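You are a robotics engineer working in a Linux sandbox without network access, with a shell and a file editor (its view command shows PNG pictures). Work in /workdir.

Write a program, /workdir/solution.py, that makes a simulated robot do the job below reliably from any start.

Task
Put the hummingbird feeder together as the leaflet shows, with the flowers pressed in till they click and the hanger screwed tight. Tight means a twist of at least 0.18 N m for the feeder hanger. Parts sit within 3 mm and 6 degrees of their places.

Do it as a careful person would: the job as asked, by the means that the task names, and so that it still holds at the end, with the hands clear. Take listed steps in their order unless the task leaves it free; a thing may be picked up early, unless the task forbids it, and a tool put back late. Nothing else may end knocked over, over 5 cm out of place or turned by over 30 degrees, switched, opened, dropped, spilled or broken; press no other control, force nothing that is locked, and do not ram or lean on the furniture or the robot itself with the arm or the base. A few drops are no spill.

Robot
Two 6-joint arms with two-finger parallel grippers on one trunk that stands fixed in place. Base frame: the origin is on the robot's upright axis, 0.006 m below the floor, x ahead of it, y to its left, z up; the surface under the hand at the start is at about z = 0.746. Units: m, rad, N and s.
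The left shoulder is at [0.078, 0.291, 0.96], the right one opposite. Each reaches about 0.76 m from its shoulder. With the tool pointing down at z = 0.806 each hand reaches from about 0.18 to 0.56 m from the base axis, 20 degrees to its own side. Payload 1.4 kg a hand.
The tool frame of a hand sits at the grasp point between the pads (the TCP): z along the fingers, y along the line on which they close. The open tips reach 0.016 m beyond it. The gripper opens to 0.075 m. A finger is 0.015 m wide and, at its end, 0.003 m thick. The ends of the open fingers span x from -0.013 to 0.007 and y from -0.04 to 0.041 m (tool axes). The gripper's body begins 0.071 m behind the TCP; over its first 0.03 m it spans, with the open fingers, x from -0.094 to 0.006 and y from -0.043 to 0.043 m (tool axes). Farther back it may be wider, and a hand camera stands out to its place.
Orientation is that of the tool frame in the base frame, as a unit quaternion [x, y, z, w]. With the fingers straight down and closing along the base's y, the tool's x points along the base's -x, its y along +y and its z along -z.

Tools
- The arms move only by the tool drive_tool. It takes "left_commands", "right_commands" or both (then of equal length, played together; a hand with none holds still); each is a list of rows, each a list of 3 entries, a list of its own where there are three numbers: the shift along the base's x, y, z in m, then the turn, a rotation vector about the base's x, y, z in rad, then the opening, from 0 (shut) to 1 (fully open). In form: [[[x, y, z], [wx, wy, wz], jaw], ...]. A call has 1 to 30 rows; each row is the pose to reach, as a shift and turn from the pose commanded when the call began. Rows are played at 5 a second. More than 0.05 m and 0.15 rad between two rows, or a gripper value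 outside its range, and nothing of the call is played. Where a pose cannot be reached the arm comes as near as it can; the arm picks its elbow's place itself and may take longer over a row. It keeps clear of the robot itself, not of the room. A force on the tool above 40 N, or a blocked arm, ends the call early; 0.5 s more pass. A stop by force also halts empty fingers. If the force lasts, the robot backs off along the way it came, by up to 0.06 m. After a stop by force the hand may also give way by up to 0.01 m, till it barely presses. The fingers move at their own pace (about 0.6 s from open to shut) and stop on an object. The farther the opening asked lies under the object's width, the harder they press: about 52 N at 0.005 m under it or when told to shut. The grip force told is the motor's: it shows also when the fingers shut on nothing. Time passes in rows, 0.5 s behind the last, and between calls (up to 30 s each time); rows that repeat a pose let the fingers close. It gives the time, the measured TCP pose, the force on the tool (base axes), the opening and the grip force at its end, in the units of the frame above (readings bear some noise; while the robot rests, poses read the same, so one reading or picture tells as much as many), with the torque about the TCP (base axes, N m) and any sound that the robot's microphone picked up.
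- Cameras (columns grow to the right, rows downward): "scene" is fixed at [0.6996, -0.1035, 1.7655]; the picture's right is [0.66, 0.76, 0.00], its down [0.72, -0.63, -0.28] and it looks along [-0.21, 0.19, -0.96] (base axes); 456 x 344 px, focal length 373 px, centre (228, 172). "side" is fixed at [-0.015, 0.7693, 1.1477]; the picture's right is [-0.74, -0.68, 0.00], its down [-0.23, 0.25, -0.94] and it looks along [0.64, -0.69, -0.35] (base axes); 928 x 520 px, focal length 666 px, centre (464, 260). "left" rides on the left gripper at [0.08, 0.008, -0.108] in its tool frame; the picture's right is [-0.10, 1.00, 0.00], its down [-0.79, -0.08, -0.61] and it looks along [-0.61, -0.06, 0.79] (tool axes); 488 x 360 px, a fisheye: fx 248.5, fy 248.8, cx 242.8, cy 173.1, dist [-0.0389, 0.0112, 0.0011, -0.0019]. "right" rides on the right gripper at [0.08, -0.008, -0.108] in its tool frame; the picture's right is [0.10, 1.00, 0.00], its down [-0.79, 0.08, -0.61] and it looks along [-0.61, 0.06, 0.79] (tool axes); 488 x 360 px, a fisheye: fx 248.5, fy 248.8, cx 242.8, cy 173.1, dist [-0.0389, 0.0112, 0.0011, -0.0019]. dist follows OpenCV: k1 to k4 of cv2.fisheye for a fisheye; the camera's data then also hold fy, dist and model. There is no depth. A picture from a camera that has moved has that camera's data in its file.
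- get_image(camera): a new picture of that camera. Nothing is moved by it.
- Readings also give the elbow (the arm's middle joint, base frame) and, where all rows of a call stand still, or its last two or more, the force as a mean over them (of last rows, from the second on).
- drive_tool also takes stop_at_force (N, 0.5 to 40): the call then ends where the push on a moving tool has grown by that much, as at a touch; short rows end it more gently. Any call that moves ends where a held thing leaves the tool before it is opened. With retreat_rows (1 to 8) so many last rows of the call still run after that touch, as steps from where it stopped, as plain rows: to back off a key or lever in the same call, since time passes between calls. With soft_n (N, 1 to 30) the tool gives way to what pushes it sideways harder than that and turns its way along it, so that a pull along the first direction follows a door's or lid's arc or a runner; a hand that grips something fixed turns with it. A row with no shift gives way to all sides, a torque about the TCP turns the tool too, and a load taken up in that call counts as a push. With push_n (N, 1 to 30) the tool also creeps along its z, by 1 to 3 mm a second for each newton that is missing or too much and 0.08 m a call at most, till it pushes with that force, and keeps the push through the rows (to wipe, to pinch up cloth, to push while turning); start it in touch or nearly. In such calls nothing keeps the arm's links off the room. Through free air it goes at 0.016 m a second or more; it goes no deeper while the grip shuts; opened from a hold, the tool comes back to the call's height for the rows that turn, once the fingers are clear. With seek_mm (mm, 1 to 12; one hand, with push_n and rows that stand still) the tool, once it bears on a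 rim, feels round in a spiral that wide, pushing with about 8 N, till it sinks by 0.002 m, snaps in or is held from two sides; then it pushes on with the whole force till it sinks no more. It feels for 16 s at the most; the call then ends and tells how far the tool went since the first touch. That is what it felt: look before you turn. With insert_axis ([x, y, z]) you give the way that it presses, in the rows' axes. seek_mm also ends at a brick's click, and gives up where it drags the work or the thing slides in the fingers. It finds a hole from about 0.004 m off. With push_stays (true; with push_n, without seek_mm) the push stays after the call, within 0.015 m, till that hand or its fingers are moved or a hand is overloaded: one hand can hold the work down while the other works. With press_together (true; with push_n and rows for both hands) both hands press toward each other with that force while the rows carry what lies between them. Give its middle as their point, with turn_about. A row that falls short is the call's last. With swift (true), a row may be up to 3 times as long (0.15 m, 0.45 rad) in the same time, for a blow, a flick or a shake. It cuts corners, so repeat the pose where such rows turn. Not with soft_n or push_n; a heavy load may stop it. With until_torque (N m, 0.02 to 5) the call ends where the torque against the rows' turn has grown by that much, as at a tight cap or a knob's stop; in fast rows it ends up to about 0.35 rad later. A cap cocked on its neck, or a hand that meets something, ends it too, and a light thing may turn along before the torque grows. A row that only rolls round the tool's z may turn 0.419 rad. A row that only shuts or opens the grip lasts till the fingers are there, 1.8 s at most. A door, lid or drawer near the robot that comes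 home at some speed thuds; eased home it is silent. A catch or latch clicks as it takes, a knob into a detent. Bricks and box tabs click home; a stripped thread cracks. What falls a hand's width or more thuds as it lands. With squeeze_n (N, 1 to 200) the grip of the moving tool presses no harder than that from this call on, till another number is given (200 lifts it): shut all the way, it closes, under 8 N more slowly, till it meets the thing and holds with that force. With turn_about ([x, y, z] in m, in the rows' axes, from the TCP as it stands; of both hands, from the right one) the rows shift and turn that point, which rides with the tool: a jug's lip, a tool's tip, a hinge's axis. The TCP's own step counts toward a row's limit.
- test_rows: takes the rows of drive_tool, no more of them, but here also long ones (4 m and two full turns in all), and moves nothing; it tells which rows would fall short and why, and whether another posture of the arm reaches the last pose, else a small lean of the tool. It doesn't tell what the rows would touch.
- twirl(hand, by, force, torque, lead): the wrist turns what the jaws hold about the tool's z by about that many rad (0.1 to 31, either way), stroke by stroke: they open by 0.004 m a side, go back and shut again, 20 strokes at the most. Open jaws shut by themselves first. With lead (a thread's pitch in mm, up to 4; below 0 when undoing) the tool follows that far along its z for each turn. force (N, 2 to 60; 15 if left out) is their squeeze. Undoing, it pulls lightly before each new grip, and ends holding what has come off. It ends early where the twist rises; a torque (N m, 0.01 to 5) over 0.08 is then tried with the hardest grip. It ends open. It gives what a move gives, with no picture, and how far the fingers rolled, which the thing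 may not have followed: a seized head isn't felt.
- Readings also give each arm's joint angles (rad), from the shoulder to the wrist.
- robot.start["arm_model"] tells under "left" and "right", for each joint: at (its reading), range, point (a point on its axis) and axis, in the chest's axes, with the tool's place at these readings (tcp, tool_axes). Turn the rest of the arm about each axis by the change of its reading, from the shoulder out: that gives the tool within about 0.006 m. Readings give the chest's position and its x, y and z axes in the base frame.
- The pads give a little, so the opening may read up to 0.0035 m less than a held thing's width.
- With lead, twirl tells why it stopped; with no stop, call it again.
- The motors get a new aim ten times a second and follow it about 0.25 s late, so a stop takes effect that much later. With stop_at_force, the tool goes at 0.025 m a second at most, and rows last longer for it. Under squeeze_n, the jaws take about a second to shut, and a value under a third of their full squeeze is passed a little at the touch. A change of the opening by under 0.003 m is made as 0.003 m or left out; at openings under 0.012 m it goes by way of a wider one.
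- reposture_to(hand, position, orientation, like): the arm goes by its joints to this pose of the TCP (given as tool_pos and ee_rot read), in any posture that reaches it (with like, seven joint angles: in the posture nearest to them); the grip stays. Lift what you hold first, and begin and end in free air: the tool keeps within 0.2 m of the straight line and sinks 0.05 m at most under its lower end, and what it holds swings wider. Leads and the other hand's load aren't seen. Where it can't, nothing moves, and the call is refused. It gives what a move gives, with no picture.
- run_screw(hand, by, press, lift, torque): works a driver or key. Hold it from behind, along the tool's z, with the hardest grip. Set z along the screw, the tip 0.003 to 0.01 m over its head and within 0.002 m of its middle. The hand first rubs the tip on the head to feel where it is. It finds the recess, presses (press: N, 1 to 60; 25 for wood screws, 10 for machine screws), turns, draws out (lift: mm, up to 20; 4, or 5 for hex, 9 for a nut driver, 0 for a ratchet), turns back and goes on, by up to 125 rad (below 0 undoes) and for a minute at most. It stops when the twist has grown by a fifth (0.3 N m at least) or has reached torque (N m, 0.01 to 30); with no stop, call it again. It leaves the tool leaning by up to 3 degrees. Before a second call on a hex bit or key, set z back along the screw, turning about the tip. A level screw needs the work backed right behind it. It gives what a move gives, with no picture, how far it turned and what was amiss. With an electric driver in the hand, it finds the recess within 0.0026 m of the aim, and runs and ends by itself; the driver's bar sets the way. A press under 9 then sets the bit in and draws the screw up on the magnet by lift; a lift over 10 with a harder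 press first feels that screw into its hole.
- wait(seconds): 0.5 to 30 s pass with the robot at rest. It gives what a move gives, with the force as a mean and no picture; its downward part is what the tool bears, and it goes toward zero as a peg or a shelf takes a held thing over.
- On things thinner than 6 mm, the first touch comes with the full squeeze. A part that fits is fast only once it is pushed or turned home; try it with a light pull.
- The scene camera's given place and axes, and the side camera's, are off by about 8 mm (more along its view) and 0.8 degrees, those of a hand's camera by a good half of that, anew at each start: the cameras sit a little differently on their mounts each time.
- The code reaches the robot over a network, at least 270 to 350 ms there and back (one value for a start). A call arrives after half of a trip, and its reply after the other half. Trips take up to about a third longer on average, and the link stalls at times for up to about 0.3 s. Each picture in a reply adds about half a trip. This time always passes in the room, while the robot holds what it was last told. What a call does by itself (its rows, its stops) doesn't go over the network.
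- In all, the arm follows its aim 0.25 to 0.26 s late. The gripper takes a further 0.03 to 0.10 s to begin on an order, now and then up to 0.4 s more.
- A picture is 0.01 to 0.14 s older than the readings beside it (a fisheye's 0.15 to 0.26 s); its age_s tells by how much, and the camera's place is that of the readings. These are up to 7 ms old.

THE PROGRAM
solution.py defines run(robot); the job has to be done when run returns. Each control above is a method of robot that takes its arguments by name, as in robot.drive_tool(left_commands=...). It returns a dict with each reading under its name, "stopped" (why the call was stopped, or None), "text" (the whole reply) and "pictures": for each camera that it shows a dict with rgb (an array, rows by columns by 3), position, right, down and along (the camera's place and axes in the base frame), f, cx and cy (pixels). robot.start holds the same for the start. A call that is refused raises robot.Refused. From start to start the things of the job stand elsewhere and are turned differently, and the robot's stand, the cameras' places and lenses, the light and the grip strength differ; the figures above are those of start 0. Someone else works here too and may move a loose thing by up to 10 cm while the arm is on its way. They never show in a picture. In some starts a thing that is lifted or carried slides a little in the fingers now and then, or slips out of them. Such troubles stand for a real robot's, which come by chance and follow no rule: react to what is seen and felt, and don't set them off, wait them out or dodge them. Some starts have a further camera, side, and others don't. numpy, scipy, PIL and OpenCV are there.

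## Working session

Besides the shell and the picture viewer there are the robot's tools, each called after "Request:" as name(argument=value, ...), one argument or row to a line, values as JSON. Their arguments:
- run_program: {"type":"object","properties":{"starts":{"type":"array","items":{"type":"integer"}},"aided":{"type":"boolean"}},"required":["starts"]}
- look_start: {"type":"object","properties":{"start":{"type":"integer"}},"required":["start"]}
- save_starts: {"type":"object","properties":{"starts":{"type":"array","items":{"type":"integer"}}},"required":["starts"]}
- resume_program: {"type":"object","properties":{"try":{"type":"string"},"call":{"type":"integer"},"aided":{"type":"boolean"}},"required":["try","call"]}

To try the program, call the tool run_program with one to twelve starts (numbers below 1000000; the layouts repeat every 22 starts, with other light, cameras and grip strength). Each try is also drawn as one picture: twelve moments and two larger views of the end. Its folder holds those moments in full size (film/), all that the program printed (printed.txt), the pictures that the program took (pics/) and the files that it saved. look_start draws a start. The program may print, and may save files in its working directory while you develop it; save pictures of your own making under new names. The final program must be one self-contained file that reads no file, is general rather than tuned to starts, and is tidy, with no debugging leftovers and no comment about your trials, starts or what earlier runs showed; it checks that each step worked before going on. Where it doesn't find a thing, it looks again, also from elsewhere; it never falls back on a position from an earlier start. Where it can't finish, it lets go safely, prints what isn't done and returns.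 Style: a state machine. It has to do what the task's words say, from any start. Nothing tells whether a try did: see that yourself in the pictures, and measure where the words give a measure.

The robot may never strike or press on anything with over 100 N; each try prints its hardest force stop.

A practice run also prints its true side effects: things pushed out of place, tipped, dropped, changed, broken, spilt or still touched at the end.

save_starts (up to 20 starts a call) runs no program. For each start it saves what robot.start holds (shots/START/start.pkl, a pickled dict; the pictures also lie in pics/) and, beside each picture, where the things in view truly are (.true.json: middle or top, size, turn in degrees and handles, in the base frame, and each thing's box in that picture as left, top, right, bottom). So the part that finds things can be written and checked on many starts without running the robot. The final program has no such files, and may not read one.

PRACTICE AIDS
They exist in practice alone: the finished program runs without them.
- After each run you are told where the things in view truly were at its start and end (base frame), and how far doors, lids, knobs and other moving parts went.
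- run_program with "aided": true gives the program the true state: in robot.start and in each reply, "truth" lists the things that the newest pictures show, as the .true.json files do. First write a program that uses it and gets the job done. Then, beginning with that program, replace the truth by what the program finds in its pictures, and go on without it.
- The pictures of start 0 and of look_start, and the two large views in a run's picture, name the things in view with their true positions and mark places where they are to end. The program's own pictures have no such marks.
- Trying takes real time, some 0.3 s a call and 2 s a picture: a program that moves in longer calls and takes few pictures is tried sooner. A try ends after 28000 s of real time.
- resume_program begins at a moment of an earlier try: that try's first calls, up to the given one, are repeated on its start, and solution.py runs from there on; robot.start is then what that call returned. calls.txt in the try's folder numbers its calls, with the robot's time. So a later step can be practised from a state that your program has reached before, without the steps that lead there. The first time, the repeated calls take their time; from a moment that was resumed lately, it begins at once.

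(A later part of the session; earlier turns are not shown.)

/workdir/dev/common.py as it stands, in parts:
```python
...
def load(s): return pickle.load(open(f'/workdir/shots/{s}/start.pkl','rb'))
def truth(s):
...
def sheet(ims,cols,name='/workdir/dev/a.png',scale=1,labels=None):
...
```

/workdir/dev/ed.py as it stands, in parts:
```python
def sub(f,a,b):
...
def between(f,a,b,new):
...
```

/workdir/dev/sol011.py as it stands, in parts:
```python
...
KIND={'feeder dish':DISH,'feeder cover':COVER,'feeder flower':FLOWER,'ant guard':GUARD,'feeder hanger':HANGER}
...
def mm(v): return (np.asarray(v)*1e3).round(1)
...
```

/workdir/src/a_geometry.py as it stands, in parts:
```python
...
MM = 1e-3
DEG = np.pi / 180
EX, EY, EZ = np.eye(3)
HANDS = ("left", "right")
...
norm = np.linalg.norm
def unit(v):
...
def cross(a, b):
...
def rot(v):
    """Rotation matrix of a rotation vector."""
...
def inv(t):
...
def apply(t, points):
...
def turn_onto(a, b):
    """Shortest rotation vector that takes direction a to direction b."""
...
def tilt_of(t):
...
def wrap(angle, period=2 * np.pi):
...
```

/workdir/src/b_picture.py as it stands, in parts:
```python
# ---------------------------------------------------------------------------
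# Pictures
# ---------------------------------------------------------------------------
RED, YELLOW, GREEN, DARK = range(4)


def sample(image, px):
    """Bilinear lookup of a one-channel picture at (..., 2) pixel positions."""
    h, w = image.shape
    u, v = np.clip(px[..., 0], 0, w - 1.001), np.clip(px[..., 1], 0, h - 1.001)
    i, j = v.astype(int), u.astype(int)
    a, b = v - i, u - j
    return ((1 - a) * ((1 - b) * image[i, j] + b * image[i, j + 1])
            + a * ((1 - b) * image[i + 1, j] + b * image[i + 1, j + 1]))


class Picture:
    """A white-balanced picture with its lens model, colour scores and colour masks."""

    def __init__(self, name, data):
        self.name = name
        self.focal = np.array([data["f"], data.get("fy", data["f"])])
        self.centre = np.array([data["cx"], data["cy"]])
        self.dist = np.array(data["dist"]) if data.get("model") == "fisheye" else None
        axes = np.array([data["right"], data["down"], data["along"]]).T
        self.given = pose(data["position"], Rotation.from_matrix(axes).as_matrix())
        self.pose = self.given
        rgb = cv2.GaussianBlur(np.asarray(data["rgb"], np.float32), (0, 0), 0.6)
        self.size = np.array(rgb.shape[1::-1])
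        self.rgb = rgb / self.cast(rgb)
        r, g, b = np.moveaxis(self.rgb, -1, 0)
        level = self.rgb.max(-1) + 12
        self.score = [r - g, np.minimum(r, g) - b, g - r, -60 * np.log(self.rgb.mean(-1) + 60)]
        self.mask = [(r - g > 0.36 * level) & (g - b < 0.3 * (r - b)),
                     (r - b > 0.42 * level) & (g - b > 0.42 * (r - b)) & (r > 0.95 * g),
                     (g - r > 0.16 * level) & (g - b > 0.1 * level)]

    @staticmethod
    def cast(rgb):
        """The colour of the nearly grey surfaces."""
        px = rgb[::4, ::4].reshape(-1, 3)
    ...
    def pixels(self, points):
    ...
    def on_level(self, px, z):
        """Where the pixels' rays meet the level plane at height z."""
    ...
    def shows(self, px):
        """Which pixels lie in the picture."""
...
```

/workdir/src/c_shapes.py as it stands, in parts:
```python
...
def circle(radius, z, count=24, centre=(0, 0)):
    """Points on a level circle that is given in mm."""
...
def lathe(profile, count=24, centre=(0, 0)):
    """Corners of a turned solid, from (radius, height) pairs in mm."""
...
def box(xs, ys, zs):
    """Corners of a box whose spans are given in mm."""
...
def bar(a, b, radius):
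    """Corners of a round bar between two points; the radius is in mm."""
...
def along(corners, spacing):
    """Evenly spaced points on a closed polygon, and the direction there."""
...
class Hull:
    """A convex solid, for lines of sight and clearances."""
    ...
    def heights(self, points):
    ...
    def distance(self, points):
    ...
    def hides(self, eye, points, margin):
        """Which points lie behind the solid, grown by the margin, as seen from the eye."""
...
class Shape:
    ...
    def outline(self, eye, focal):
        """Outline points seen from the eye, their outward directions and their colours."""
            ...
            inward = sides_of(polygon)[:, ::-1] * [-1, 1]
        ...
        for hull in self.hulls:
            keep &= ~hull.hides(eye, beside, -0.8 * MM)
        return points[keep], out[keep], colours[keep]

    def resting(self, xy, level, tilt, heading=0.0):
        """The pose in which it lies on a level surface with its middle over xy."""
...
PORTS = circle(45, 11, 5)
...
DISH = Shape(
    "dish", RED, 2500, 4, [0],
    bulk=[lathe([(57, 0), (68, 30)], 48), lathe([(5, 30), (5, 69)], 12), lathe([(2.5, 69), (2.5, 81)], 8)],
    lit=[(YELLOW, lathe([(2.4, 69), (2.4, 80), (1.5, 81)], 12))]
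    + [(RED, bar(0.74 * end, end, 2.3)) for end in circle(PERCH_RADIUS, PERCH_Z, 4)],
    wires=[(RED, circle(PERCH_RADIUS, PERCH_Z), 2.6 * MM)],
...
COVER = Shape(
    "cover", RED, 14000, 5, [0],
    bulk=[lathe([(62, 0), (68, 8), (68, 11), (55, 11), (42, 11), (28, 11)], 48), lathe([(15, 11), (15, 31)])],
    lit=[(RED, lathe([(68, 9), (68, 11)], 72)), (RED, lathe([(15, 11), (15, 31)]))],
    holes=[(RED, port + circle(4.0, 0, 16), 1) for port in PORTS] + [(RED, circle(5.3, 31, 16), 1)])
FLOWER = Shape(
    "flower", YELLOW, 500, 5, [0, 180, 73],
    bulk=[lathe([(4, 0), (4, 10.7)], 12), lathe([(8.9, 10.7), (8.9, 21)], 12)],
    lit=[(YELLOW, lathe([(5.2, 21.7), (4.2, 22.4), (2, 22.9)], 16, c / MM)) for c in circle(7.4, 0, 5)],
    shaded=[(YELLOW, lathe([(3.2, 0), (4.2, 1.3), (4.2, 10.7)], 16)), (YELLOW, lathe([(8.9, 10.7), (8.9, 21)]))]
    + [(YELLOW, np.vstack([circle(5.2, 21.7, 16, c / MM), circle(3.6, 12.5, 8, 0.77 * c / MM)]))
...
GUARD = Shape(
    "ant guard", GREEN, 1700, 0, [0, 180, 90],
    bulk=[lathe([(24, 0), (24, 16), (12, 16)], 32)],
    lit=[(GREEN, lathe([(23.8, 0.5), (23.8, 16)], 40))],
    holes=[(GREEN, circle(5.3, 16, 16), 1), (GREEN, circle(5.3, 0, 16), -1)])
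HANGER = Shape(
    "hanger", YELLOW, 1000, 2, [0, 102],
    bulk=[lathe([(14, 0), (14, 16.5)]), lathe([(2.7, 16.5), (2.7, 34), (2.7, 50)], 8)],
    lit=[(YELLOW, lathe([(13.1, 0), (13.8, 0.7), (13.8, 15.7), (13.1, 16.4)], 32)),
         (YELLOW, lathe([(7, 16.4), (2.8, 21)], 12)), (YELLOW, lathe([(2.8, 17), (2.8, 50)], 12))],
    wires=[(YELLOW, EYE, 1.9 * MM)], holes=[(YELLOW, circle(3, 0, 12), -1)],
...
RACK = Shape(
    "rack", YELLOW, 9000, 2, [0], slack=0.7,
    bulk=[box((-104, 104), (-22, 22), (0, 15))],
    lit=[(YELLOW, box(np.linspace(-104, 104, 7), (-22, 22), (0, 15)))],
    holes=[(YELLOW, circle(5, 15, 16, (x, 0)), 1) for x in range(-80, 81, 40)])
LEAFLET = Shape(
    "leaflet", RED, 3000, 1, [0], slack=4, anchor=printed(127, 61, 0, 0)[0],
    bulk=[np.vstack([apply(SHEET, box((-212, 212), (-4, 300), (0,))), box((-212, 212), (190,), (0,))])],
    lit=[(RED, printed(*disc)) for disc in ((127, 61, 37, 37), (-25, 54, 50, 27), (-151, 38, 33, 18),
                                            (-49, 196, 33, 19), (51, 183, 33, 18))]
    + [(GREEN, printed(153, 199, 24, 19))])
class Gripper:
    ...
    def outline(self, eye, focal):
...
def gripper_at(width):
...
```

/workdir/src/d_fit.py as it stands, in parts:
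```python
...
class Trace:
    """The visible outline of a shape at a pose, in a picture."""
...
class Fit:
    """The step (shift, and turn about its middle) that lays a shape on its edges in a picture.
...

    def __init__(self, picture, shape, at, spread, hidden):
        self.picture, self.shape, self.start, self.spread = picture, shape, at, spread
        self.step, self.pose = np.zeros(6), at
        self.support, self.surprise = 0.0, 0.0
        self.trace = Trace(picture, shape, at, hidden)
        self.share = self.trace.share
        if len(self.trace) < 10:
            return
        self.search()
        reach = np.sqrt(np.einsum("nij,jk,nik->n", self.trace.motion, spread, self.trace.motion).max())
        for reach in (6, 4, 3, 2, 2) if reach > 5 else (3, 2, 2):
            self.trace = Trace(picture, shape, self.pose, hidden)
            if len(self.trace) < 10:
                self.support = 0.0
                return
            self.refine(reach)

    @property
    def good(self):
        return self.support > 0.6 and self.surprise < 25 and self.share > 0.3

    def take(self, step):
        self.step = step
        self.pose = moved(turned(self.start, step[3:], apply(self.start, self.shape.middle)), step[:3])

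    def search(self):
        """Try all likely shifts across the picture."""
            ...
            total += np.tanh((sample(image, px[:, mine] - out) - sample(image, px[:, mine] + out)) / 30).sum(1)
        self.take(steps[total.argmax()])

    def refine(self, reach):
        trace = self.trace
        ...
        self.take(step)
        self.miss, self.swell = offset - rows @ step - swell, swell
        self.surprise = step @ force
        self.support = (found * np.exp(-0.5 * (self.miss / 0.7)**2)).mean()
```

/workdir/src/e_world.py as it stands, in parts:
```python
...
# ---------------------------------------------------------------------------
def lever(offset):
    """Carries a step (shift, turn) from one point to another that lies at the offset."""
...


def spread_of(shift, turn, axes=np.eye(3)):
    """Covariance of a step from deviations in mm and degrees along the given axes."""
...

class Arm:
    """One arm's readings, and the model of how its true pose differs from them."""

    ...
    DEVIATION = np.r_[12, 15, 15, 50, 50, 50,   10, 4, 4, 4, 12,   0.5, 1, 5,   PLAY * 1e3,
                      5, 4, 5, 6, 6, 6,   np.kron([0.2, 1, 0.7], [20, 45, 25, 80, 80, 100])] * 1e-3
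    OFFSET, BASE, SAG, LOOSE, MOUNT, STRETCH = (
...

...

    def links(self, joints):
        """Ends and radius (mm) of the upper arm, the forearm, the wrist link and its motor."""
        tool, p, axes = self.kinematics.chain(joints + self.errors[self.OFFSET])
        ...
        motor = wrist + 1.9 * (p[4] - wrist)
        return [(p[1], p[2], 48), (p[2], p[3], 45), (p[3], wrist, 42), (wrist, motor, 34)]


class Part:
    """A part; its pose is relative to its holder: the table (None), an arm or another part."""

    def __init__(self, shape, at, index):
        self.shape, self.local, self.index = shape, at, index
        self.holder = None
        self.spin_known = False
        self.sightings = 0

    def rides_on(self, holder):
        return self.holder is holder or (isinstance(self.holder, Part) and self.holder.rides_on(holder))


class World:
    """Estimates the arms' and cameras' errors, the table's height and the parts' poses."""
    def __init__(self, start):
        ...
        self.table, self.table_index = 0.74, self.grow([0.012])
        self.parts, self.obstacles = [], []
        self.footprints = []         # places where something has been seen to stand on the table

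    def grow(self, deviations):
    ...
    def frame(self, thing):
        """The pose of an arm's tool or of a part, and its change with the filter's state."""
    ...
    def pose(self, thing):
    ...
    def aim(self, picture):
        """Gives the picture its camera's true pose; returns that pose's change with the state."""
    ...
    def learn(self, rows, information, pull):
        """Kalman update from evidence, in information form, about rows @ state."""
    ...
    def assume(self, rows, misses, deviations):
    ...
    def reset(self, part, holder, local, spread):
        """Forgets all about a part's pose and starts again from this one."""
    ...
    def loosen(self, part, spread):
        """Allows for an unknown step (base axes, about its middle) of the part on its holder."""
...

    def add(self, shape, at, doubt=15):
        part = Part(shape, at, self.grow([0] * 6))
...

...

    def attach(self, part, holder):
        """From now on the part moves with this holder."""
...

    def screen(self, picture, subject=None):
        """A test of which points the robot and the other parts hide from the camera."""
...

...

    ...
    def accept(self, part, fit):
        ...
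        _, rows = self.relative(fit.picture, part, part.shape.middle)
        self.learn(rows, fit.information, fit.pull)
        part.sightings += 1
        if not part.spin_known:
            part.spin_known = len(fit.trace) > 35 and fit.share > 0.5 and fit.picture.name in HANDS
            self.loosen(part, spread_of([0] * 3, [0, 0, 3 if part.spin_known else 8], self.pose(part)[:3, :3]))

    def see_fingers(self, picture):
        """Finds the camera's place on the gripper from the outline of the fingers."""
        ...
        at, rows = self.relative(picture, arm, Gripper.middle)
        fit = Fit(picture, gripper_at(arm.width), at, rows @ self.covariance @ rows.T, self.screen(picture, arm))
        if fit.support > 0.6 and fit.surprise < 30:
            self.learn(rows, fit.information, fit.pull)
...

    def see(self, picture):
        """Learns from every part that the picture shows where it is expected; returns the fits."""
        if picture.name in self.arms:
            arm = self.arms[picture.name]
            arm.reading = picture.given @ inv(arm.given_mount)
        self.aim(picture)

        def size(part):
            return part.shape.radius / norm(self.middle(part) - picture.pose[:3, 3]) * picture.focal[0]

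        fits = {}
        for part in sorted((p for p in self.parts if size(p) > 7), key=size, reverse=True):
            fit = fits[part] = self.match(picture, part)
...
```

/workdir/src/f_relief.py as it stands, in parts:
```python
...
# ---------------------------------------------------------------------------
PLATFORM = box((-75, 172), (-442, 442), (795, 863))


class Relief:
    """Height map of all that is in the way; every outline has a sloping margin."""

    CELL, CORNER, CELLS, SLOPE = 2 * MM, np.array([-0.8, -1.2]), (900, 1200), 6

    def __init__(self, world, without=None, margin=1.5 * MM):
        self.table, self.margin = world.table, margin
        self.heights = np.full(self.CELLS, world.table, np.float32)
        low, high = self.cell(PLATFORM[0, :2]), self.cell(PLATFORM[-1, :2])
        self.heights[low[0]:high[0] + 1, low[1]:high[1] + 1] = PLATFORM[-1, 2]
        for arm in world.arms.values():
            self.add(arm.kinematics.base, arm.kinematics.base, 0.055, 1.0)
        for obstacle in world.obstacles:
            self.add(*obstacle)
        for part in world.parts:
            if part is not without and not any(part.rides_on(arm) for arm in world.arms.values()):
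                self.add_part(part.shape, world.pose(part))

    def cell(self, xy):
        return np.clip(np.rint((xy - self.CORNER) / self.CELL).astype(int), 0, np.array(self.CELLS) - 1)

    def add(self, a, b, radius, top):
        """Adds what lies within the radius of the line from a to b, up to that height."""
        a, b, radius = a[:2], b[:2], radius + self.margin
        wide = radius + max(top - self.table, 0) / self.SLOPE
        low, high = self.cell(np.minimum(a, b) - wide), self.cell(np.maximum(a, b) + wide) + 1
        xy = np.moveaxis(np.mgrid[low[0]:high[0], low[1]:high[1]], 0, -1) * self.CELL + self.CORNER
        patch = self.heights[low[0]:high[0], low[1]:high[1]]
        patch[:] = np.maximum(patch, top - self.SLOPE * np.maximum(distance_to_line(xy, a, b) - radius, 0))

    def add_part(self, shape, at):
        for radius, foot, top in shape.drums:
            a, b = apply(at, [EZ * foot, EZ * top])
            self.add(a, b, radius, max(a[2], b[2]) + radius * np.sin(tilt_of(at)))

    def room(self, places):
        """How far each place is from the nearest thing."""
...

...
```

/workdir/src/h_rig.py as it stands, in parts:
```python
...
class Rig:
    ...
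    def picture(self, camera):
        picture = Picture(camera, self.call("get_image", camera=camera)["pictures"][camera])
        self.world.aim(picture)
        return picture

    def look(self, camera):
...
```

View /workdir/dev/guard.png

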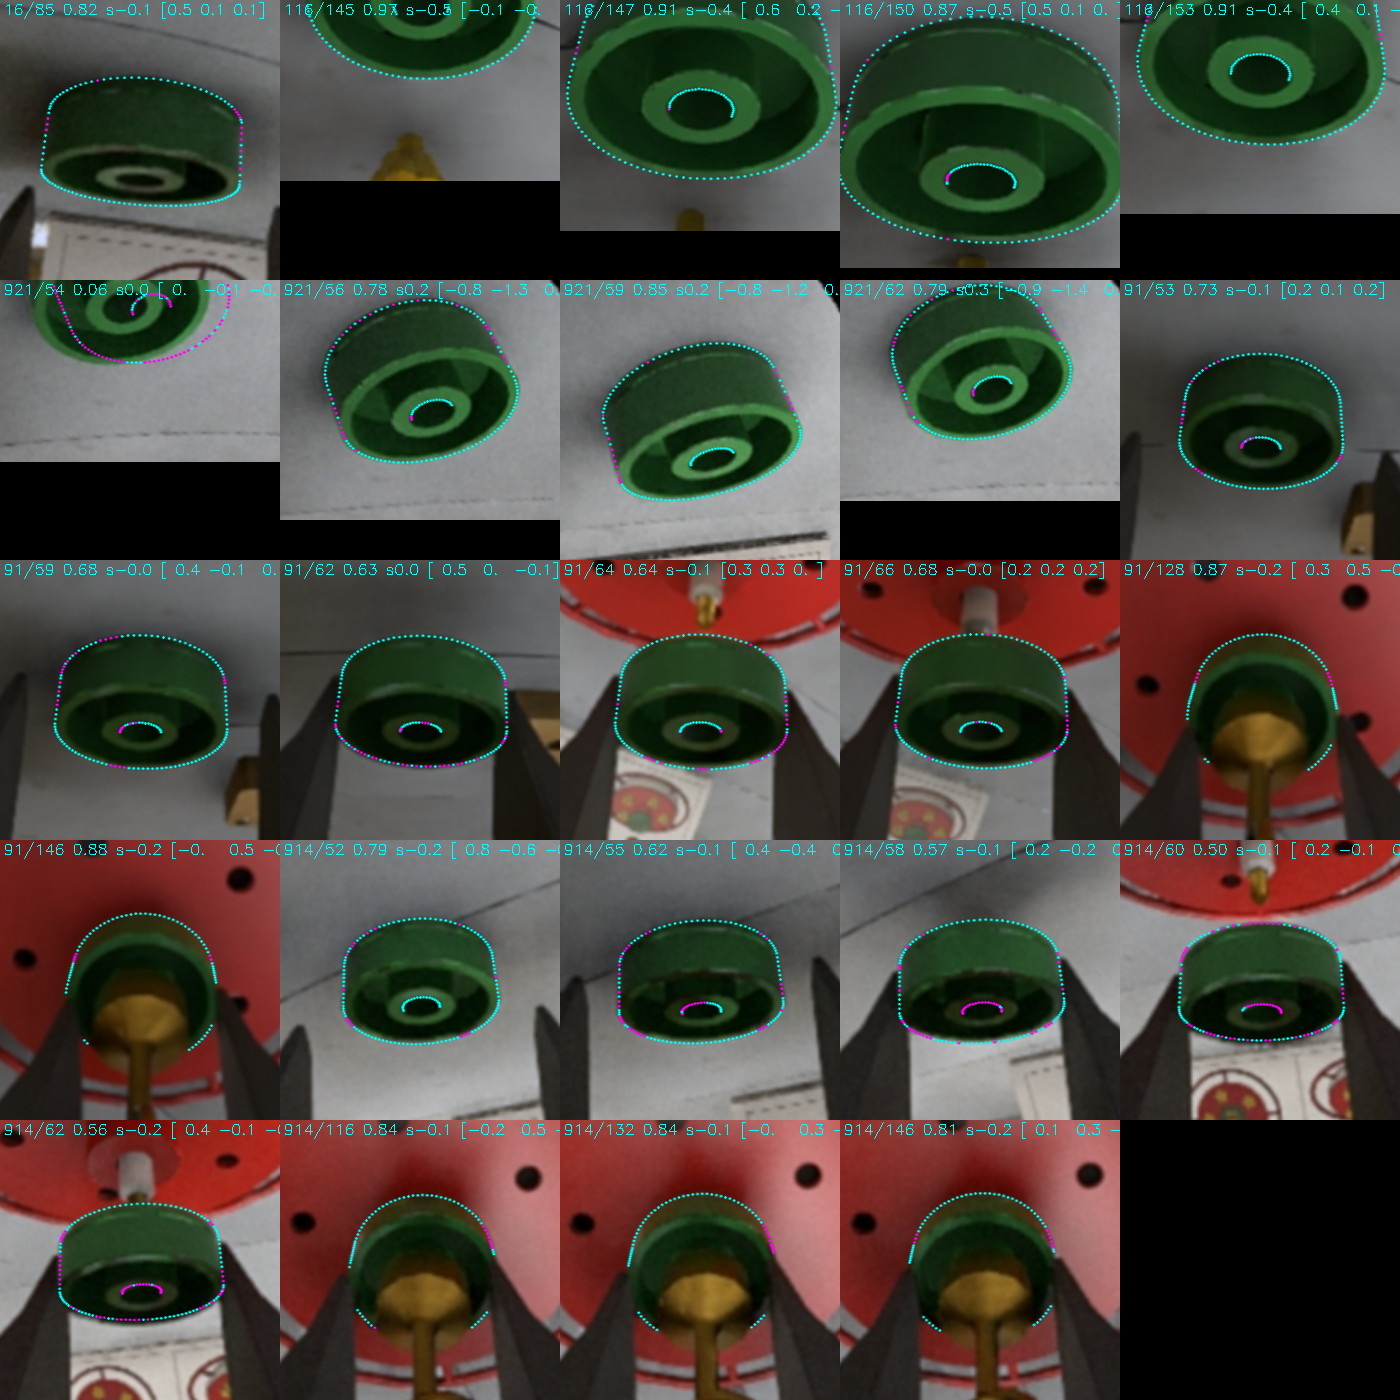

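```bash
cd /workdir/dev && python3 - <<'E'
from ed import *
f='c_shapes.py'
sub(f,"keep &= ~hull.hides(eye, beside, -0.8 * MM)","keep &= ~hull.hides(eye, np.where(layers[:, None] == 2, points, beside), -0.8 * MM)")
sub(f,"lathe([(2.4, 69), (2.4, 80), (1.5, 81)], 12)","lathe([(2.6, 68), (2.6, 79.3), (1.7, 80.5)], 12)")
sub(f,"lathe([(68, 9), (68, 11)], 72)","lathe([(67.9, 8.5), (68, 11)], 72)")
sub(f,"circle(4.0, 0, 16), 1) for port in PORTS] + [(RED, circle(5.3, 31, 16), 1)]","circle(4.7, 0, 16), 1) for port in PORTS] + [(RED, circle(5.7, 31, 16), 1)]")
sub(f,"[(GREEN, circle(5.3, 16, 16), 1), (GREEN, circle(5.3, 0, 16), -1)]","[(GREEN, circle(5.7, 15.7, 16), 1), (GREEN, circle(5.7, 0.3, 16), -1)]")
sub(f,"lathe([(23.8, 0.5), (23.8, 16)], 40)","lathe([(23.9, 0.3), (23.9, 15.7)], 40)")
sub('d_fit.py',"self.support > 0.6 and","self.support > 0.48 and")
sub('d_fit.py',"""        self.miss, self.swell = offset - rows @ step - swell, swell
        self.surprise = step @ force
""","""        self.miss, self.surprise = offset - rows @ step - swell, step @ force
""")
sub('d_fit.py',"""    def __init__(self, picture, shape, at, spread, hidden):
        self.picture, self.shape, self.start, self.spread = picture, shape, at, spread
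        self.step, self.pose = np.zeros(6), at
        self.support, self.surprise = 0.0, 0.0
        self.trace = Trace(picture, shape, at, hidden)
        self.share = self.trace.share
        if len(self.trace) < 10:
            return
        self.search()
        reach = np.sqrt(np.einsum("nij,jk,nik->n", self.trace.motion, spread, self.trace.motion).max())
        for reach in (6, 4, 3, 2, 2) if reach > 5 else (3, 2, 2):
            self.trace = Trace(picture, shape, self.pose, hidden)
            if len(self.trace) < 10:
                self.support = 0.0
                return
            self.refine(reach)
""","""    def __init__(self, picture, shape, at, spread, hidden):
        self.picture, self.shape, self.start, self.spread, self.hidden = picture, shape, at, spread, hidden
        self.step, self.pose = np.zeros(6), at
        self.promise, self.support, self.surprise = 0.0, 0.0, 0.0
        self.trace = Trace(picture, shape, at, hidden)
        self.share = self.trace.share
        if len(self.trace) >= 10:
            self.search()

    def finish(self):
        reach = np.sqrt((self.trace.motion @ self.spread * self.trace.motion).sum((1, 2)).max(initial=0))
        for reach in (6, 4, 3, 2, 2) if reach > 5 else (3, 2, 2):
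            if len(self.trace) >= 10:
                self.trace = Trace(self.picture, self.shape, self.pose, self.hidden)
            if len(self.trace) < 10:
                self.support = 0.0
                break
            self.refine(reach)
        return self

    @staticmethod
    def best(fits, count):
        \"\"\"Finishes so many of the most promising fits and returns the best of them.\"\"\"
        chosen = sorted(fits, key=lambda fit: -fit.promise)[:count]
        return max((fit.finish() for fit in chosen), key=lambda fit: fit.support)
""")
sub('d_fit.py',"""        self.take(steps[total.argmax()])
""","""        self.take(steps[total.argmax()])
        self.promise = total.max() / (px.shape[1] + 10)
""")
f='e_world.py'
sub(f,"np.kron([0.2, 1, 0.7], [20, 45, 25, 80, 80, 100])","np.kron([0.2, 1, 0.7], [12, 45, 15, 70, 25, 100])")
sub(f,"""def lever(offset):""","""PLATFORM = Hull(box((-75, 172), (-442, 442), (795, 863)))       # the arms stand on it


def lever(offset):""")
between(f,"class Part:","    def rides_on",'''class Part:
    """A thing; its pose is relative to its holder: the table (None), an arm or another part."""

    def __init__(self, shape, at, index):
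        self.shape, self.local, self.index = shape, at, index
        self.holder = None
        self.spin_known = False
        self.done = False            # it is home on the feeder

''')
sub(f,"""        self.parts, self.obstacles = [], []
""","""        self.parts = []
""")
between(f,"    def add(self, shape, at","    def attach",'''    def all(self, shape):
        return [part for part in self.parts if part.shape is shape]

    def one(self, shape):
        return next(iter(self.all(shape)), None)

    def add(self, shape):
        self.parts.append(Part(shape, np.eye(4), self.grow([0] * 6)))
        return self.parts[-1]

    def table_places(self):
        """A grid of places that are known to be on the table."""
        sides = ConvexHull(self.footprints).equations
        places = np.mgrid[-0.5:0.8:0.01, -1:1:0.01].reshape(2, -1).T
        return places[(places @ sides[:, :2].T + sides[:, 2]).max(1) < 0]

    def put_down(self, part, at, doubt):
        """Starts again from a pose that is known to so many mm."""
        self.reset(part, None, at, spread_of([doubt] * 3, [10] * 3))
        part.spin_known = part.shape in (RACK, LEAFLET) or (part.shape is HANGER and tilt_of(at) > 1)
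        if apply(at, part.shape.points)[:, 2].min() < self.table + 6 * MM + 3 * self.table_doubt:
            self.settle(part)

    @property
    def table_doubt(self):
        return np.sqrt(self.covariance[self.table_index[0], self.table_index[0]])

    def settle(self, part):
        """Uses that the part lies on the table, if it is near one of its resting tilts."""
        for _ in range(2):
            at, change = self.frame(part)
            tilt = min(part.shape.rests, key=lambda rest: abs(rest - tilt_of(at)))
            if abs(tilt - tilt_of(at)) > 6 * DEG:
                return
            up = EZ * np.cos(tilt) + unit(at[2, :3] * [part.shape is not HANGER, 1, 0]) * np.sin(tilt)
            rows, misses = change[3:5], turn_onto(at[:3, :3] @ up, EZ)[:2]
            if np.sin(tilt) > 0.1 and part.shape is not HANGER:      # free to roll
                hinge = unit(cross(EZ, at[:3, 2]))[None, :2]
                rows, misses = hinge @ rows, hinge @ misses
            self.assume(rows, misses, np.full(len(rows), 0.015 if np.sin(tilt) > 0.1 else 0.001))
            at, change = self.frame(part)
            change[2, self.table_index] -= 1
            self.assume(change[2], self.table - (part.shape.points @ up).min() - at[2, 3], [0.3 * MM])

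''')
between(f,"    def screen(self","    def see_fingers",'''    def screen(self, picture, subjects):
        """A test of which points the robot and the other things hide from the camera."""
        eye, solids = picture.pose[:3, 3], [(np.eye(4), [PLATFORM], 0)]
        for part in self.parts:
            if part not in subjects:
                solids.append((inv(self.pose(part)), part.shape.screens, 0.5 * MM))
        for arm in self.arms.values():
            own, into = arm.name == picture.name, inv(arm.tool)
            if arm not in subjects:
                held = any(part.holder is arm for part in self.parts if part in subjects)
                gripper = gripper_at(arm.width + (6 * MM if held else 0))
                solids.append((into, gripper.hulls[:-2] if own else gripper.hulls, (1 if own else 2) * MM))
            if not own:
                solids.append((np.eye(4), arm.links(tuple(arm.joints.round(2))), 0))

        def hidden(points):
            out = np.zeros(len(points), bool)
            for into, hulls, margin in solids:
                a, b = apply(into, eye), apply(into, points)
                for hull in hulls:
                    out |= hull.hides(a, b, margin)
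            return out
        return hidden

    def relative(self, picture, thing, middle):
        """A thing's pose, and how its place before the camera changes with the state."""
        camera = self.aim(picture)
        at, change = self.frame(thing)
        middle = apply(at, middle)
        return at, lever(middle - at[:3, 3]) @ change - lever(middle - picture.pose[:3, 3]) @ camera

    def match(self, picture, part, extra=0.0):
        """Fits a part to the picture, without learning from it yet."""
        shape = part.shape
        at, rows = self.relative(picture, part, shape.middle)
        spread, hidden = rows @ self.covariance @ rows.T + slack_of(shape) + extra, self.screen(picture, [part])
        count = 1 if part.spin_known else {DISH: 12, COVER: 8}.get(shape, 4)
        return Fit.best([Fit(picture, shape, at, spread, hidden) for at in spins(shape, at, count)], 4)

    def accept(self, part, fit):
        part.local = inv(self.pose(part.holder)) @ fit.start
        _, rows = self.relative(fit.picture, part, part.shape.middle)
        trust = np.linalg.inv(np.eye(6) + fit.information @ slack_of(part.shape))
        self.learn(rows, trust @ fit.information, trust @ fit.pull)
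        self.aim(fit.picture)
        if not part.spin_known:
            part.spin_known = len(fit.trace) > 35 and fit.share > 0.5 and fit.picture.name in HANDS
            self.loosen(part, spread_of([0] * 3, [0, 0, 3 if part.spin_known else 8], self.pose(part)[:3, :3]))

''')
sub(f,"self.screen(picture, arm))\n        if fit.support > 0.6","self.screen(picture, [arm]))\n        if fit.finish().support > 0.6")
sub(f,"""            self.learn(rows, fit.information, fit.pull)
        return fit
""","""            self.learn(rows, fit.information, fit.pull)

    def size(self, picture, part):
        \"\"\"The part's radius in pixels.\"\"\"
        return part.shape.radius / norm(self.middle(part) - picture.pose[:3, 3]) * picture.focal[0]
""")
between(f,"    def see(self",None,'''    def see(self, picture):
        """Learns from every part that the picture shows where it is expected; returns the fits."""
        fits = {}
        for part in sorted(self.parts, key=lambda part: -self.size(picture, part)):
            if self.size(picture, part) > 7:
                fit = fits[part] = self.match(picture, part)
                if fit.good:
                    self.accept(part, fit)
        return fits


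''')
sub(f,"class Arm:",'''def slack_of(shape):
    return spread_of([shape.slack] * 3, [shape.slack * MM / shape.extent / DEG] * 3)


def spins(shape, at, count):
    """Poses turned evenly about the shape's axis, till its look repeats."""
    if not shape.fold:
        return [at]
    return [at @ pose(axes=rot(EZ * 2 * np.pi * i / count / shape.fold)) for i in range(count)]


class Arm:''')
sub(f,'''    def links(self, joints):
        """Ends and radius (mm) of the upper''','''    @lru_cache(maxsize=8)
    def links(self, joints):
        """Solids round the upper''')
sub(f,"        return [(p[1], p[2], 48), (p[2], p[3], 45), (p[3], wrist, 42), (wrist, motor, 34)]","        return [Hull(bar(*link)) for link in ((p[1], p[2], 48), (p[2], p[3], 45), (p[3], wrist, 42), (wrist, motor, 34))]")
f='f_relief.py'
between(f,"PLATFORM = box","    def room(",'''class Relief:
    """Height map of all that is in the way; every outline has a sloping margin."""

    CELL, CORNER, CELLS, SLOPE = 2 * MM, np.array([-0.8, -1.2]), (1000, 1200), 6

    def __init__(self, world, without=None, margin=1.5 * MM):
        self.table, self.margin = world.table, margin
        self.heights = np.full(self.CELLS, world.table, np.float32)
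        self.add(PLATFORM.corners, slope=100)
        for arm in world.arms.values():
            self.add(circle(55, 1000, 12, arm.kinematics.base / MM))
        away = [*world.arms.values()] + ([without] if without else [])
        for part in world.parts:
            if part is not without and not any(part.rides_on(thing) for thing in away):
                for corners in part.shape.solids:
                    self.add(apply(world.pose(part), corners), 40 if part.shape is LEAFLET else self.SLOPE)

    def cell(self, xy):
        return np.clip(np.rint((xy - self.CORNER) / self.CELL).astype(int), 0, np.array(self.CELLS) - 1)

    def add(self, corners, slope=SLOPE):
        """Adds a convex solid and all that lies under it."""
        hull = Hull(np.vstack([corners, corners * [1, 1, 0]]))
        roofs, walls = hull.planes[hull.planes[:, 2] > 0.3], hull.planes[np.abs(hull.planes[:, 2]) < 1e-4]
        top = corners[:, 2].max()
        wide = self.margin + max(top - self.table, 0) / slope
        low, high = self.cell(corners[:, :2].min(0) - wide), self.cell(corners[:, :2].max(0) + wide) + 1
        xy = np.moveaxis(np.mgrid[low[0]:high[0], low[1]:high[1]], 0, -1) * self.CELL + self.CORNER
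        roof = (-(xy @ roofs[:, :2].T + roofs[:, 3] - self.margin) / roofs[:, 2]).min(-1, initial=top)
        outside = np.maximum((xy @ walls[:, :2].T + walls[:, 3]).max(-1) - self.margin, 0)
        patch = self.heights[low[0]:high[0], low[1]:high[1]]
        patch[:] = np.maximum(patch, roof - slope * outside)

''')
open('/workdir/src/f_scout.py','w').write('''# ---------------------------------------------------------------------------
# Finding things that are not where they are expected
# ---------------------------------------------------------------------------
Patch = namedtuple("Patch", "place radius level")      # level: height of the surface that it lies on
FIXTURES = (LEAFLET, RACK)
COUNTS = {LEAFLET: 1, RACK: 1, COVER: 1, DISH: 1, GUARD: 1, HANGER: 1, FLOWER: 5}


class Scout:
    """Compares a picture with the world: drops what has gone and adds what is new."""

    def __init__(self, world, picture):
        self.world, self.picture = world, picture
        self.fits = world.see(picture)

    def support(self, part):
        fit = self.fits.get(part)
        return fit.support if fit and fit.good else 0.0

    def silhouette(self, part, colour):
        """The pixels that the part has in this colour."""
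        picture, shape, at = self.picture, part.shape, self.world.pose(part)
        image = np.zeros(picture.size[::-1], np.uint8)
        for _, corners in (piece for piece in shape.lit + shape.shaded if piece[0] == colour):
            px = picture.pixels(apply(at, corners))
            if picture.shows(px).any():
                cv2.fillConvexPoly(image, cv2.convexHull(np.rint(px).astype(np.int32)), 1)
        for _, corners, radius in (wire for wire in shape.wires if wire[0] == colour):
            points = apply(at, along(corners, radius)[0])
            px = np.rint(picture.pixels(points)).astype(int)
            widths = 2 * radius / norm(points - picture.pose[:3, 3], axis=1) * picture.focal[0]
            for i in np.flatnonzero(picture.shows(px)):
                cv2.line(image, px[i - 1].tolist(), px[i].tolist(), 1, int(min(widths[i], 50)) + 1)
        return image

    def gone(self, part):
        """Whether the part's place is in plain view and lacks its colour."""
        shape, picture = part.shape, self.picture
        if part.holder is not None or shape in FIXTURES or self.support(part):
            return False
        trace = Trace(picture, shape, self.world.pose(part), self.world.screen(picture, [part]))
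        inside = self.silhouette(part, shape.colour)
        return trace.share > 0.9 and (picture.mask[shape.colour] & (grown(inside, 2) > 0)).sum() < 0.15 * inside.sum()

    def level_under(self, px):
        """The height of the cover's or the rack's top, if it lies behind this pixel, or else the table's."""
        for part in self.world.all(COVER) + self.world.all(RACK):
            at, top = self.world.pose(part), part.shape.hulls[0]
            height = top.corners[:, 2].max()
            point = apply(inv(at), self.picture.on_level(px, at[2, 3] + height + 10 * MM))
            if not isinstance(part.holder, Arm) and top.distance(np.r_[point[:2], height - MM]) < 0:
                return at[2, 3] + height
        return self.world.table

    def patches(self, shape, doubted=()):
        """Patches of about the shape's colour and size that no known part explains, largest first."""
        world, picture = self.world, self.picture
        known = sum((self.silhouette(part, shape.colour) for part in world.parts if part not in doubted),
                    np.zeros(picture.size[::-1], np.uint8))
        mask = picture.mask[shape.colour] & (grown(known, 3 if picture.name in HANDS else 2) == 0)
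        labels = cv2.connectedComponents(grown(mask.astype(np.uint8), 2 if shape is DISH else 1))[1][mask]
        all_px, hidden, found = np.argwhere(mask)[:, ::-1], world.screen(picture, doubted), []
        for label in np.flatnonzero(np.bincount(labels) >= 8):
            px = all_px[labels == label]
            level = self.level_under(px.mean(0)) if shape.extent < 0.05 else world.table
            points = picture.on_level(px, level + shape.anchor[2])
            area = ((points - picture.pose[:3, 3])**2).sum() / picture.focal[0]**2
            centre, radius = cv2.minEnclosingCircle(points[:, :2].astype(np.float32))
            place = np.r_[centre, points[0, 2]]
            reach = min(arm.kinematics.distance(place) for arm in world.arms.values())
            if (0.2 < area / shape.area < 5 and radius < 2 * shape.extent + 0.04
                    and reach < (1.2 if shape is LEAFLET else 0.85) and hidden(points[::len(px) // 8]).mean() < 0.6):
                found.append((area, Patch(place, radius, level)))
        return [patch for _, patch in sorted(found, key=lambda entry: -entry[0])]

    def guesses(self, shape, patch):
        """Poses in which the shape may lie on the patch, for each of its resting tilts."""
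        for tilt in shape.rests:
            if shape is LEAFLET:
                headings = np.arctan2(patch.place[1], patch.place[0]) + np.arange(-160, -19, 7) * DEG
                yield [shape.resting(patch.place - rot(EZ * heading) @ shape.anchor, patch.level, 0, heading)
                       for heading in headings]
            elif np.sin(tilt) > 0.1:
                headings = np.arange(0, 360, 15 if shape is HANGER else 30) * DEG
                yield [at for heading in headings for at in
                       spins(shape, shape.resting(patch.place, patch.level, tilt, heading), 2 if shape is FLOWER else 1)]
            else:
                yield spins(shape, shape.resting(patch.place, patch.level, tilt), 24 if shape is RACK else 4)

    def identify(self, shape, patch, doubted):
        """The best fit of the shape to the patch."""
        world, picture = self.world, self.picture
        rows = world.relative(picture, None, patch.place)[1]
        rows[2, world.table_index] += 1
        doubt = 5 + 0.4 * min(abs(patch.radius - shape.extent), patch.radius) / MM
        spread = rows @ world.covariance @ rows.T + spread_of([doubt, doubt, 1], [0.5, 0.5, min(0.4 / shape.extent, 20)])
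        hidden = world.screen(picture, doubted)
        fits = [Fit.best([Fit(picture, shape, at, spread + spread_of([0] * 3, [0, 0, 10 * (shape is FLOWER)], at[:3, :3]),
                              hidden) for at in poses], 3) for poses in self.guesses(shape, patch)]
        if shape is GUARD:
            del fits[1 if self.shows_cup(fits[0].pose) else 0]
        return max(fits, key=lambda fit: fit.support)

    def shows_cup(self, at):
        """Whether the upper face of the ant guard at this pose is hollow."""
        rim, well, hub = (np.median(sample(self.picture.rgb[..., 1], self.picture.pixels(apply(at, circle(r, 16)))))
                          for r in (22.3, 16, 8))
        return well < 0.88 * (rim + hub) / 2

    def adopt(self, fit, doubted):
        """Takes a fit into the world, unless a known part explains that place as well."""
        world, shape = self.world, fit.shape
        middle = apply(fit.pose, shape.middle)
        rivals = [part for part in doubted if (part.shape is shape and COUNTS[shape] == 1)
                  or (part.shape.colour == shape.colour and norm(world.middle(part) - middle) < 18 * MM)]
        if any(self.support(rival) > fit.support - 0.07 for rival in rivals):
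            return False
        part = next((rival for rival in rivals if rival.shape is shape), None) or world.add(shape)
        world.parts = [other for other in world.parts if other is part or other not in rivals]
        before = world.pose(part)
        turn = np.arctan2(*(fit.pose[:3, 1::-1].T @ before[:3, 0])) if shape is DISH else 0
        world.put_down(part, fit.pose @ pose(axes=rot(EZ * (turn - wrap(turn, np.pi / 2)))), 20)
        self.fits[part] = world.match(self.picture, part)
        if self.fits[part].good:
            world.accept(part, self.fits[part])
        return True

    def discover(self, shapes):
        """Looks for these shapes of one colour and size, till no patch yields another."""
        world = self.world
        tried = []
        for _ in range(12):
            doubted = [part for part in world.parts if part.shape in shapes and part.holder is None
                       and part in self.fits and self.support(part) < 0.7]
            wanted = [shape for shape in shapes if shape is FLOWER or set(world.all(shape)) <= set(doubted)]
            patches = [patch for patch in (self.patches(wanted[-1], doubted) if wanted else [])
                       if all(norm(patch.place - place) > 4 * MM for place in tried) and self.resolves(wanted[-1], patch)]
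            if not patches:
                return
            tried.append(patches[0].place)
            fit = max((self.identify(shape, patches[0], doubted) for shape in wanted), key=lambda fit: fit.support)
            if fit.good and fit.support > 0.56 and fit.trace.share > 0.55:
                self.adopt(fit, doubted)

    def resolves(self, shape, patch):
        """Whether the shape would be large enough in the picture to be told by its outline."""
        return shape.radius / norm(patch.place - self.picture.pose[:3, 3]) * self.picture.focal[0] > (
            9 if self.picture.name in HANDS else 15)

    def update(self):
        world = self.world
        world.parts = [part for part in world.parts if part.shape is DISH or not self.gone(part)]
        for shapes in ([LEAFLET], [RACK], [COVER], [DISH], [GUARD], [HANGER, FLOWER]):
            if not (shapes[0] in FIXTURES and world.all(shapes[0])):
                self.discover(shapes)
        return self

    def clues(self):
        """Places where the picture shows a colour that is still unexplained."""
        return [patch.place for shape in (COVER, GUARD, FLOWER) for patch in self.patches(shape)]


''')
sub('b_picture.py','class Picture:','''def grown(mask, by):
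    return cv2.dilate(mask, np.ones((2 * by + 1, 2 * by + 1), np.uint8))


class Picture:''')
sub('h_rig.py','''        self.world.aim(picture)
        return picture
''','''        if camera in HANDS:
            arm = self.world.arms[camera]
            arm.reading = picture.given @ inv(arm.given_mount)
        self.world.aim(picture)
        return picture
''')
E
cat > t5.py <<'E'
"""scene detection on saved starts"""
from lib import *
import sys,time
def show(W,p,clues=(),S=1):
    im=np.clip(p.rgb,0,255).astype(np.uint8); im=cv2.resize(im,None,fx=S,fy=S)
    for q in W.parts:
        for u in Trace(p,q.shape,W.pose(q),W.screen(p,[q])).px[::2]: cv2.circle(im,tuple(int(round((v+.5)*S-.5)) for v in u),0,(0,255,255),-1)
    for c in clues: cv2.circle(im,tuple(int(v*S) for v in p.pixels(c)),8*S,(255,0,255),1)
    return im
if __name__=='__main__':
  ims=[];lab=[]
  for s in eval(sys.argv[1]):
    st=load(s); W=World(st); p=Picture('scene',st['pictures']['scene']); W.aim(p); t0=time.time(); S=Scout(W,p).update(); cl=S.clues(); T=truth(s)
    small=[np.array(t['centre']) for t in T if KIND[t['name']].extent<.05]
    D=np.array([[norm((c-t)[:2]) for t in small] for c in cl]).reshape(-1,7)
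    print(s,f'{time.time()-t0:.1f}s',[f'{q.shape.name} {S.support(q):.2f}'+''.join(f" {norm(W.middle(q)-t['centre'])*1e3:.0f}" for t in T if KIND[t['name']] is q.shape) for q in W.parts],'hit',(D.min(0,initial=1)<.05).sum(),'false',(D.min(1)>.05).sum(),flush=True)
    ims.append(show(W,p,cl)); lab.append(s)
  sheet(ims[:12],4,labels=lab)
E
python3 t5.py 'range(20,40)' > tf.txt & python3 t5.py 'range(20)'; wait; cat tf.txt
```

```text
0 2.3s ['leaflet 0.89', 'rack 0.82', 'cover 0.95 17', 'dish 0.95 15'] hit 7 false 0
1 2.0s ['leaflet 0.88', 'dish 0.94 11'] hit 6 false 4
2 1.7s ['leaflet 0.92', 'rack 0.84', 'cover 0.98 14', 'dish 0.94 14'] hit 6 false 1
3 2.4s ['leaflet 0.91', 'rack 0.83', 'cover 0.97 6', 'dish 0.92 6'] hit 7 false 0
4 2.9s ['rack 0.85', 'cover 0.95 12', 'dish 0.96 11'] hit 7 false 6
5 4.8s ['leaflet 0.87', 'rack 0.84', 'cover 0.96 12', 'dish 0.95 12'] hit 6 false 0
6 3.0s ['leaflet 0.94', 'rack 0.83', 'cover 0.96 15', 'dish 0.96 14'] hit 7 false 0
7 2.0s ['leaflet 0.92', 'rack 0.79', 'cover 0.97 9'] hit 7 false 0
8 3.8s ['leaflet 0.88', 'cover 0.96 16', 'dish 0.95 14'] hit 7 false 1
9 2.3s ['leaflet 0.88', 'rack 0.90', 'cover 0.77 21', 'dish 0.92 21'] hit 7 false 0
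10 2.4s ['leaflet 0.89', 'rack 0.76', 'cover 0.98 14'] hit 7 false 0
11 2.9s ['leaflet 0.86', 'rack 0.78', 'cover 0.97 4', 'dish 0.94 4'] hit 6 false 1
12 1.8s ['rack 0.79', 'cover 0.94 12', 'dish 0.93 12'] hit 7 false 3
13 2.6s ['leaflet 0.92', 'cover 0.94 8', 'dish 0.90 10'] hit 6 false 1
14 2.6s ['leaflet 0.88', 'rack 0.62', 'cover 0.97 17', 'dish 0.87 16'] hit 5 false 0
15 2.4s ['leaflet 0.87', 'rack 0.82', 'cover 0.81 15', 'dish 0.88 10'] hit 7 false 0
16 2.2s ['leaflet 0.91', 'rack 0.89', 'cover 0.98 16', 'dish 0.96 16'] hit 7 false 0
17 1.2s ['leaflet 0.91', 'rack 0.62', 'dish 0.90 9'] hit 7 false 1
18 1.7s ['leaflet 0.89', 'rack 0.85', 'cover 0.96 13', 'dish 0.96 12'] hit 7 false 1
19 3.6s ['leaflet 0.90', 'rack 0.89', 'cover 0.97 12', 'dish 0.96 12'] hit 7 false 1
20 3.0s ['rack 0.87', 'cover 0.97 3', 'dish 0.95 6'] hit 7 false 3
21 5.0s ['rack 0.84', 'cover 0.97 18', 'dish 0.95 18'] hit 7 false 6
22 2.5s ['leaflet 0.91', 'rack 0.82', 'cover 0.96 7', 'dish 0.96 8'] hit 7 false 2
23 2.4s ['leaflet 0.93', 'rack 0.85', 'cover 0.95 8', 'dish 0.96 9'] hit 7 false 1
24 2.1s ['leaflet 0.87', 'cover 0.96 16', 'dish 0.89 17'] hit 6 false 1
25 3.9s ['leaflet 0.88', 'rack 0.78', 'cover 0.94 11', 'dish 0.94 11'] hit 7 false 0
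26 4.7s ['leaflet 0.89', 'rack 0.90', 'cover 0.94 14', 'dish 0.86 13'] hit 7 false 0
27 2.0s ['rack 0.79', 'cover 0.94 11', 'dish 0.96 11'] hit 7 false 5
28 3.2s ['leaflet 0.90', 'rack 0.72', 'cover 0.92 12', 'dish 0.96 15'] hit 7 false 0
29 3.1s ['leaflet 0.91', 'rack 0.87', 'cover 0.96 15', 'dish 0.91 18'] hit 6 false 0
30 2.2s ['leaflet 0.90', 'rack 0.90', 'cover 0.98 8', 'dish 0.95 10'] hit 7 false 0
31 4.4s ['leaflet 0.91', 'rack 0.74', 'cover 0.97 18', 'dish 0.94 14'] hit 7 false 0
32 3.0s ['leaflet 0.88', 'rack 0.76', 'cover 0.97 7'] hit 6 false 0
33 1.8s ['leaflet 0.89', 'rack 0.88', 'dish 0.91 4'] hit 7 false 2
34 2.3s ['leaflet 0.86', 'cover 0.86 20', 'dish 0.91 19'] hit 6 false 2
35 2.5s ['leaflet 0.87', 'rack 0.82', 'cover 0.97 14', 'dish 0.94 14'] hit 6 false 1
36 2.6s ['leaflet 0.91', 'rack 0.89', 'cover 0.95 9', 'dish 0.96 8'] hit 7 false 1
37 3.2s ['leaflet 0.92', 'rack 0.83', 'cover 0.95 10', 'dish 0.95 10'] hit 7 false 2
38 6.2s ['leaflet 0.88', 'rack 0.84', 'cover 0.97 22', 'dish 0.95 21'] hit 7 false 0
39 1.9s ['leaflet 0.89', 'dish 0.84 11'] hit 7 false 3
```

```bash
cd /workdir/dev && python3 t5.py '[4,12,20,21,27,1,8,24,39,10,17,14]' >/dev/null
```

```text
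(no output)
```

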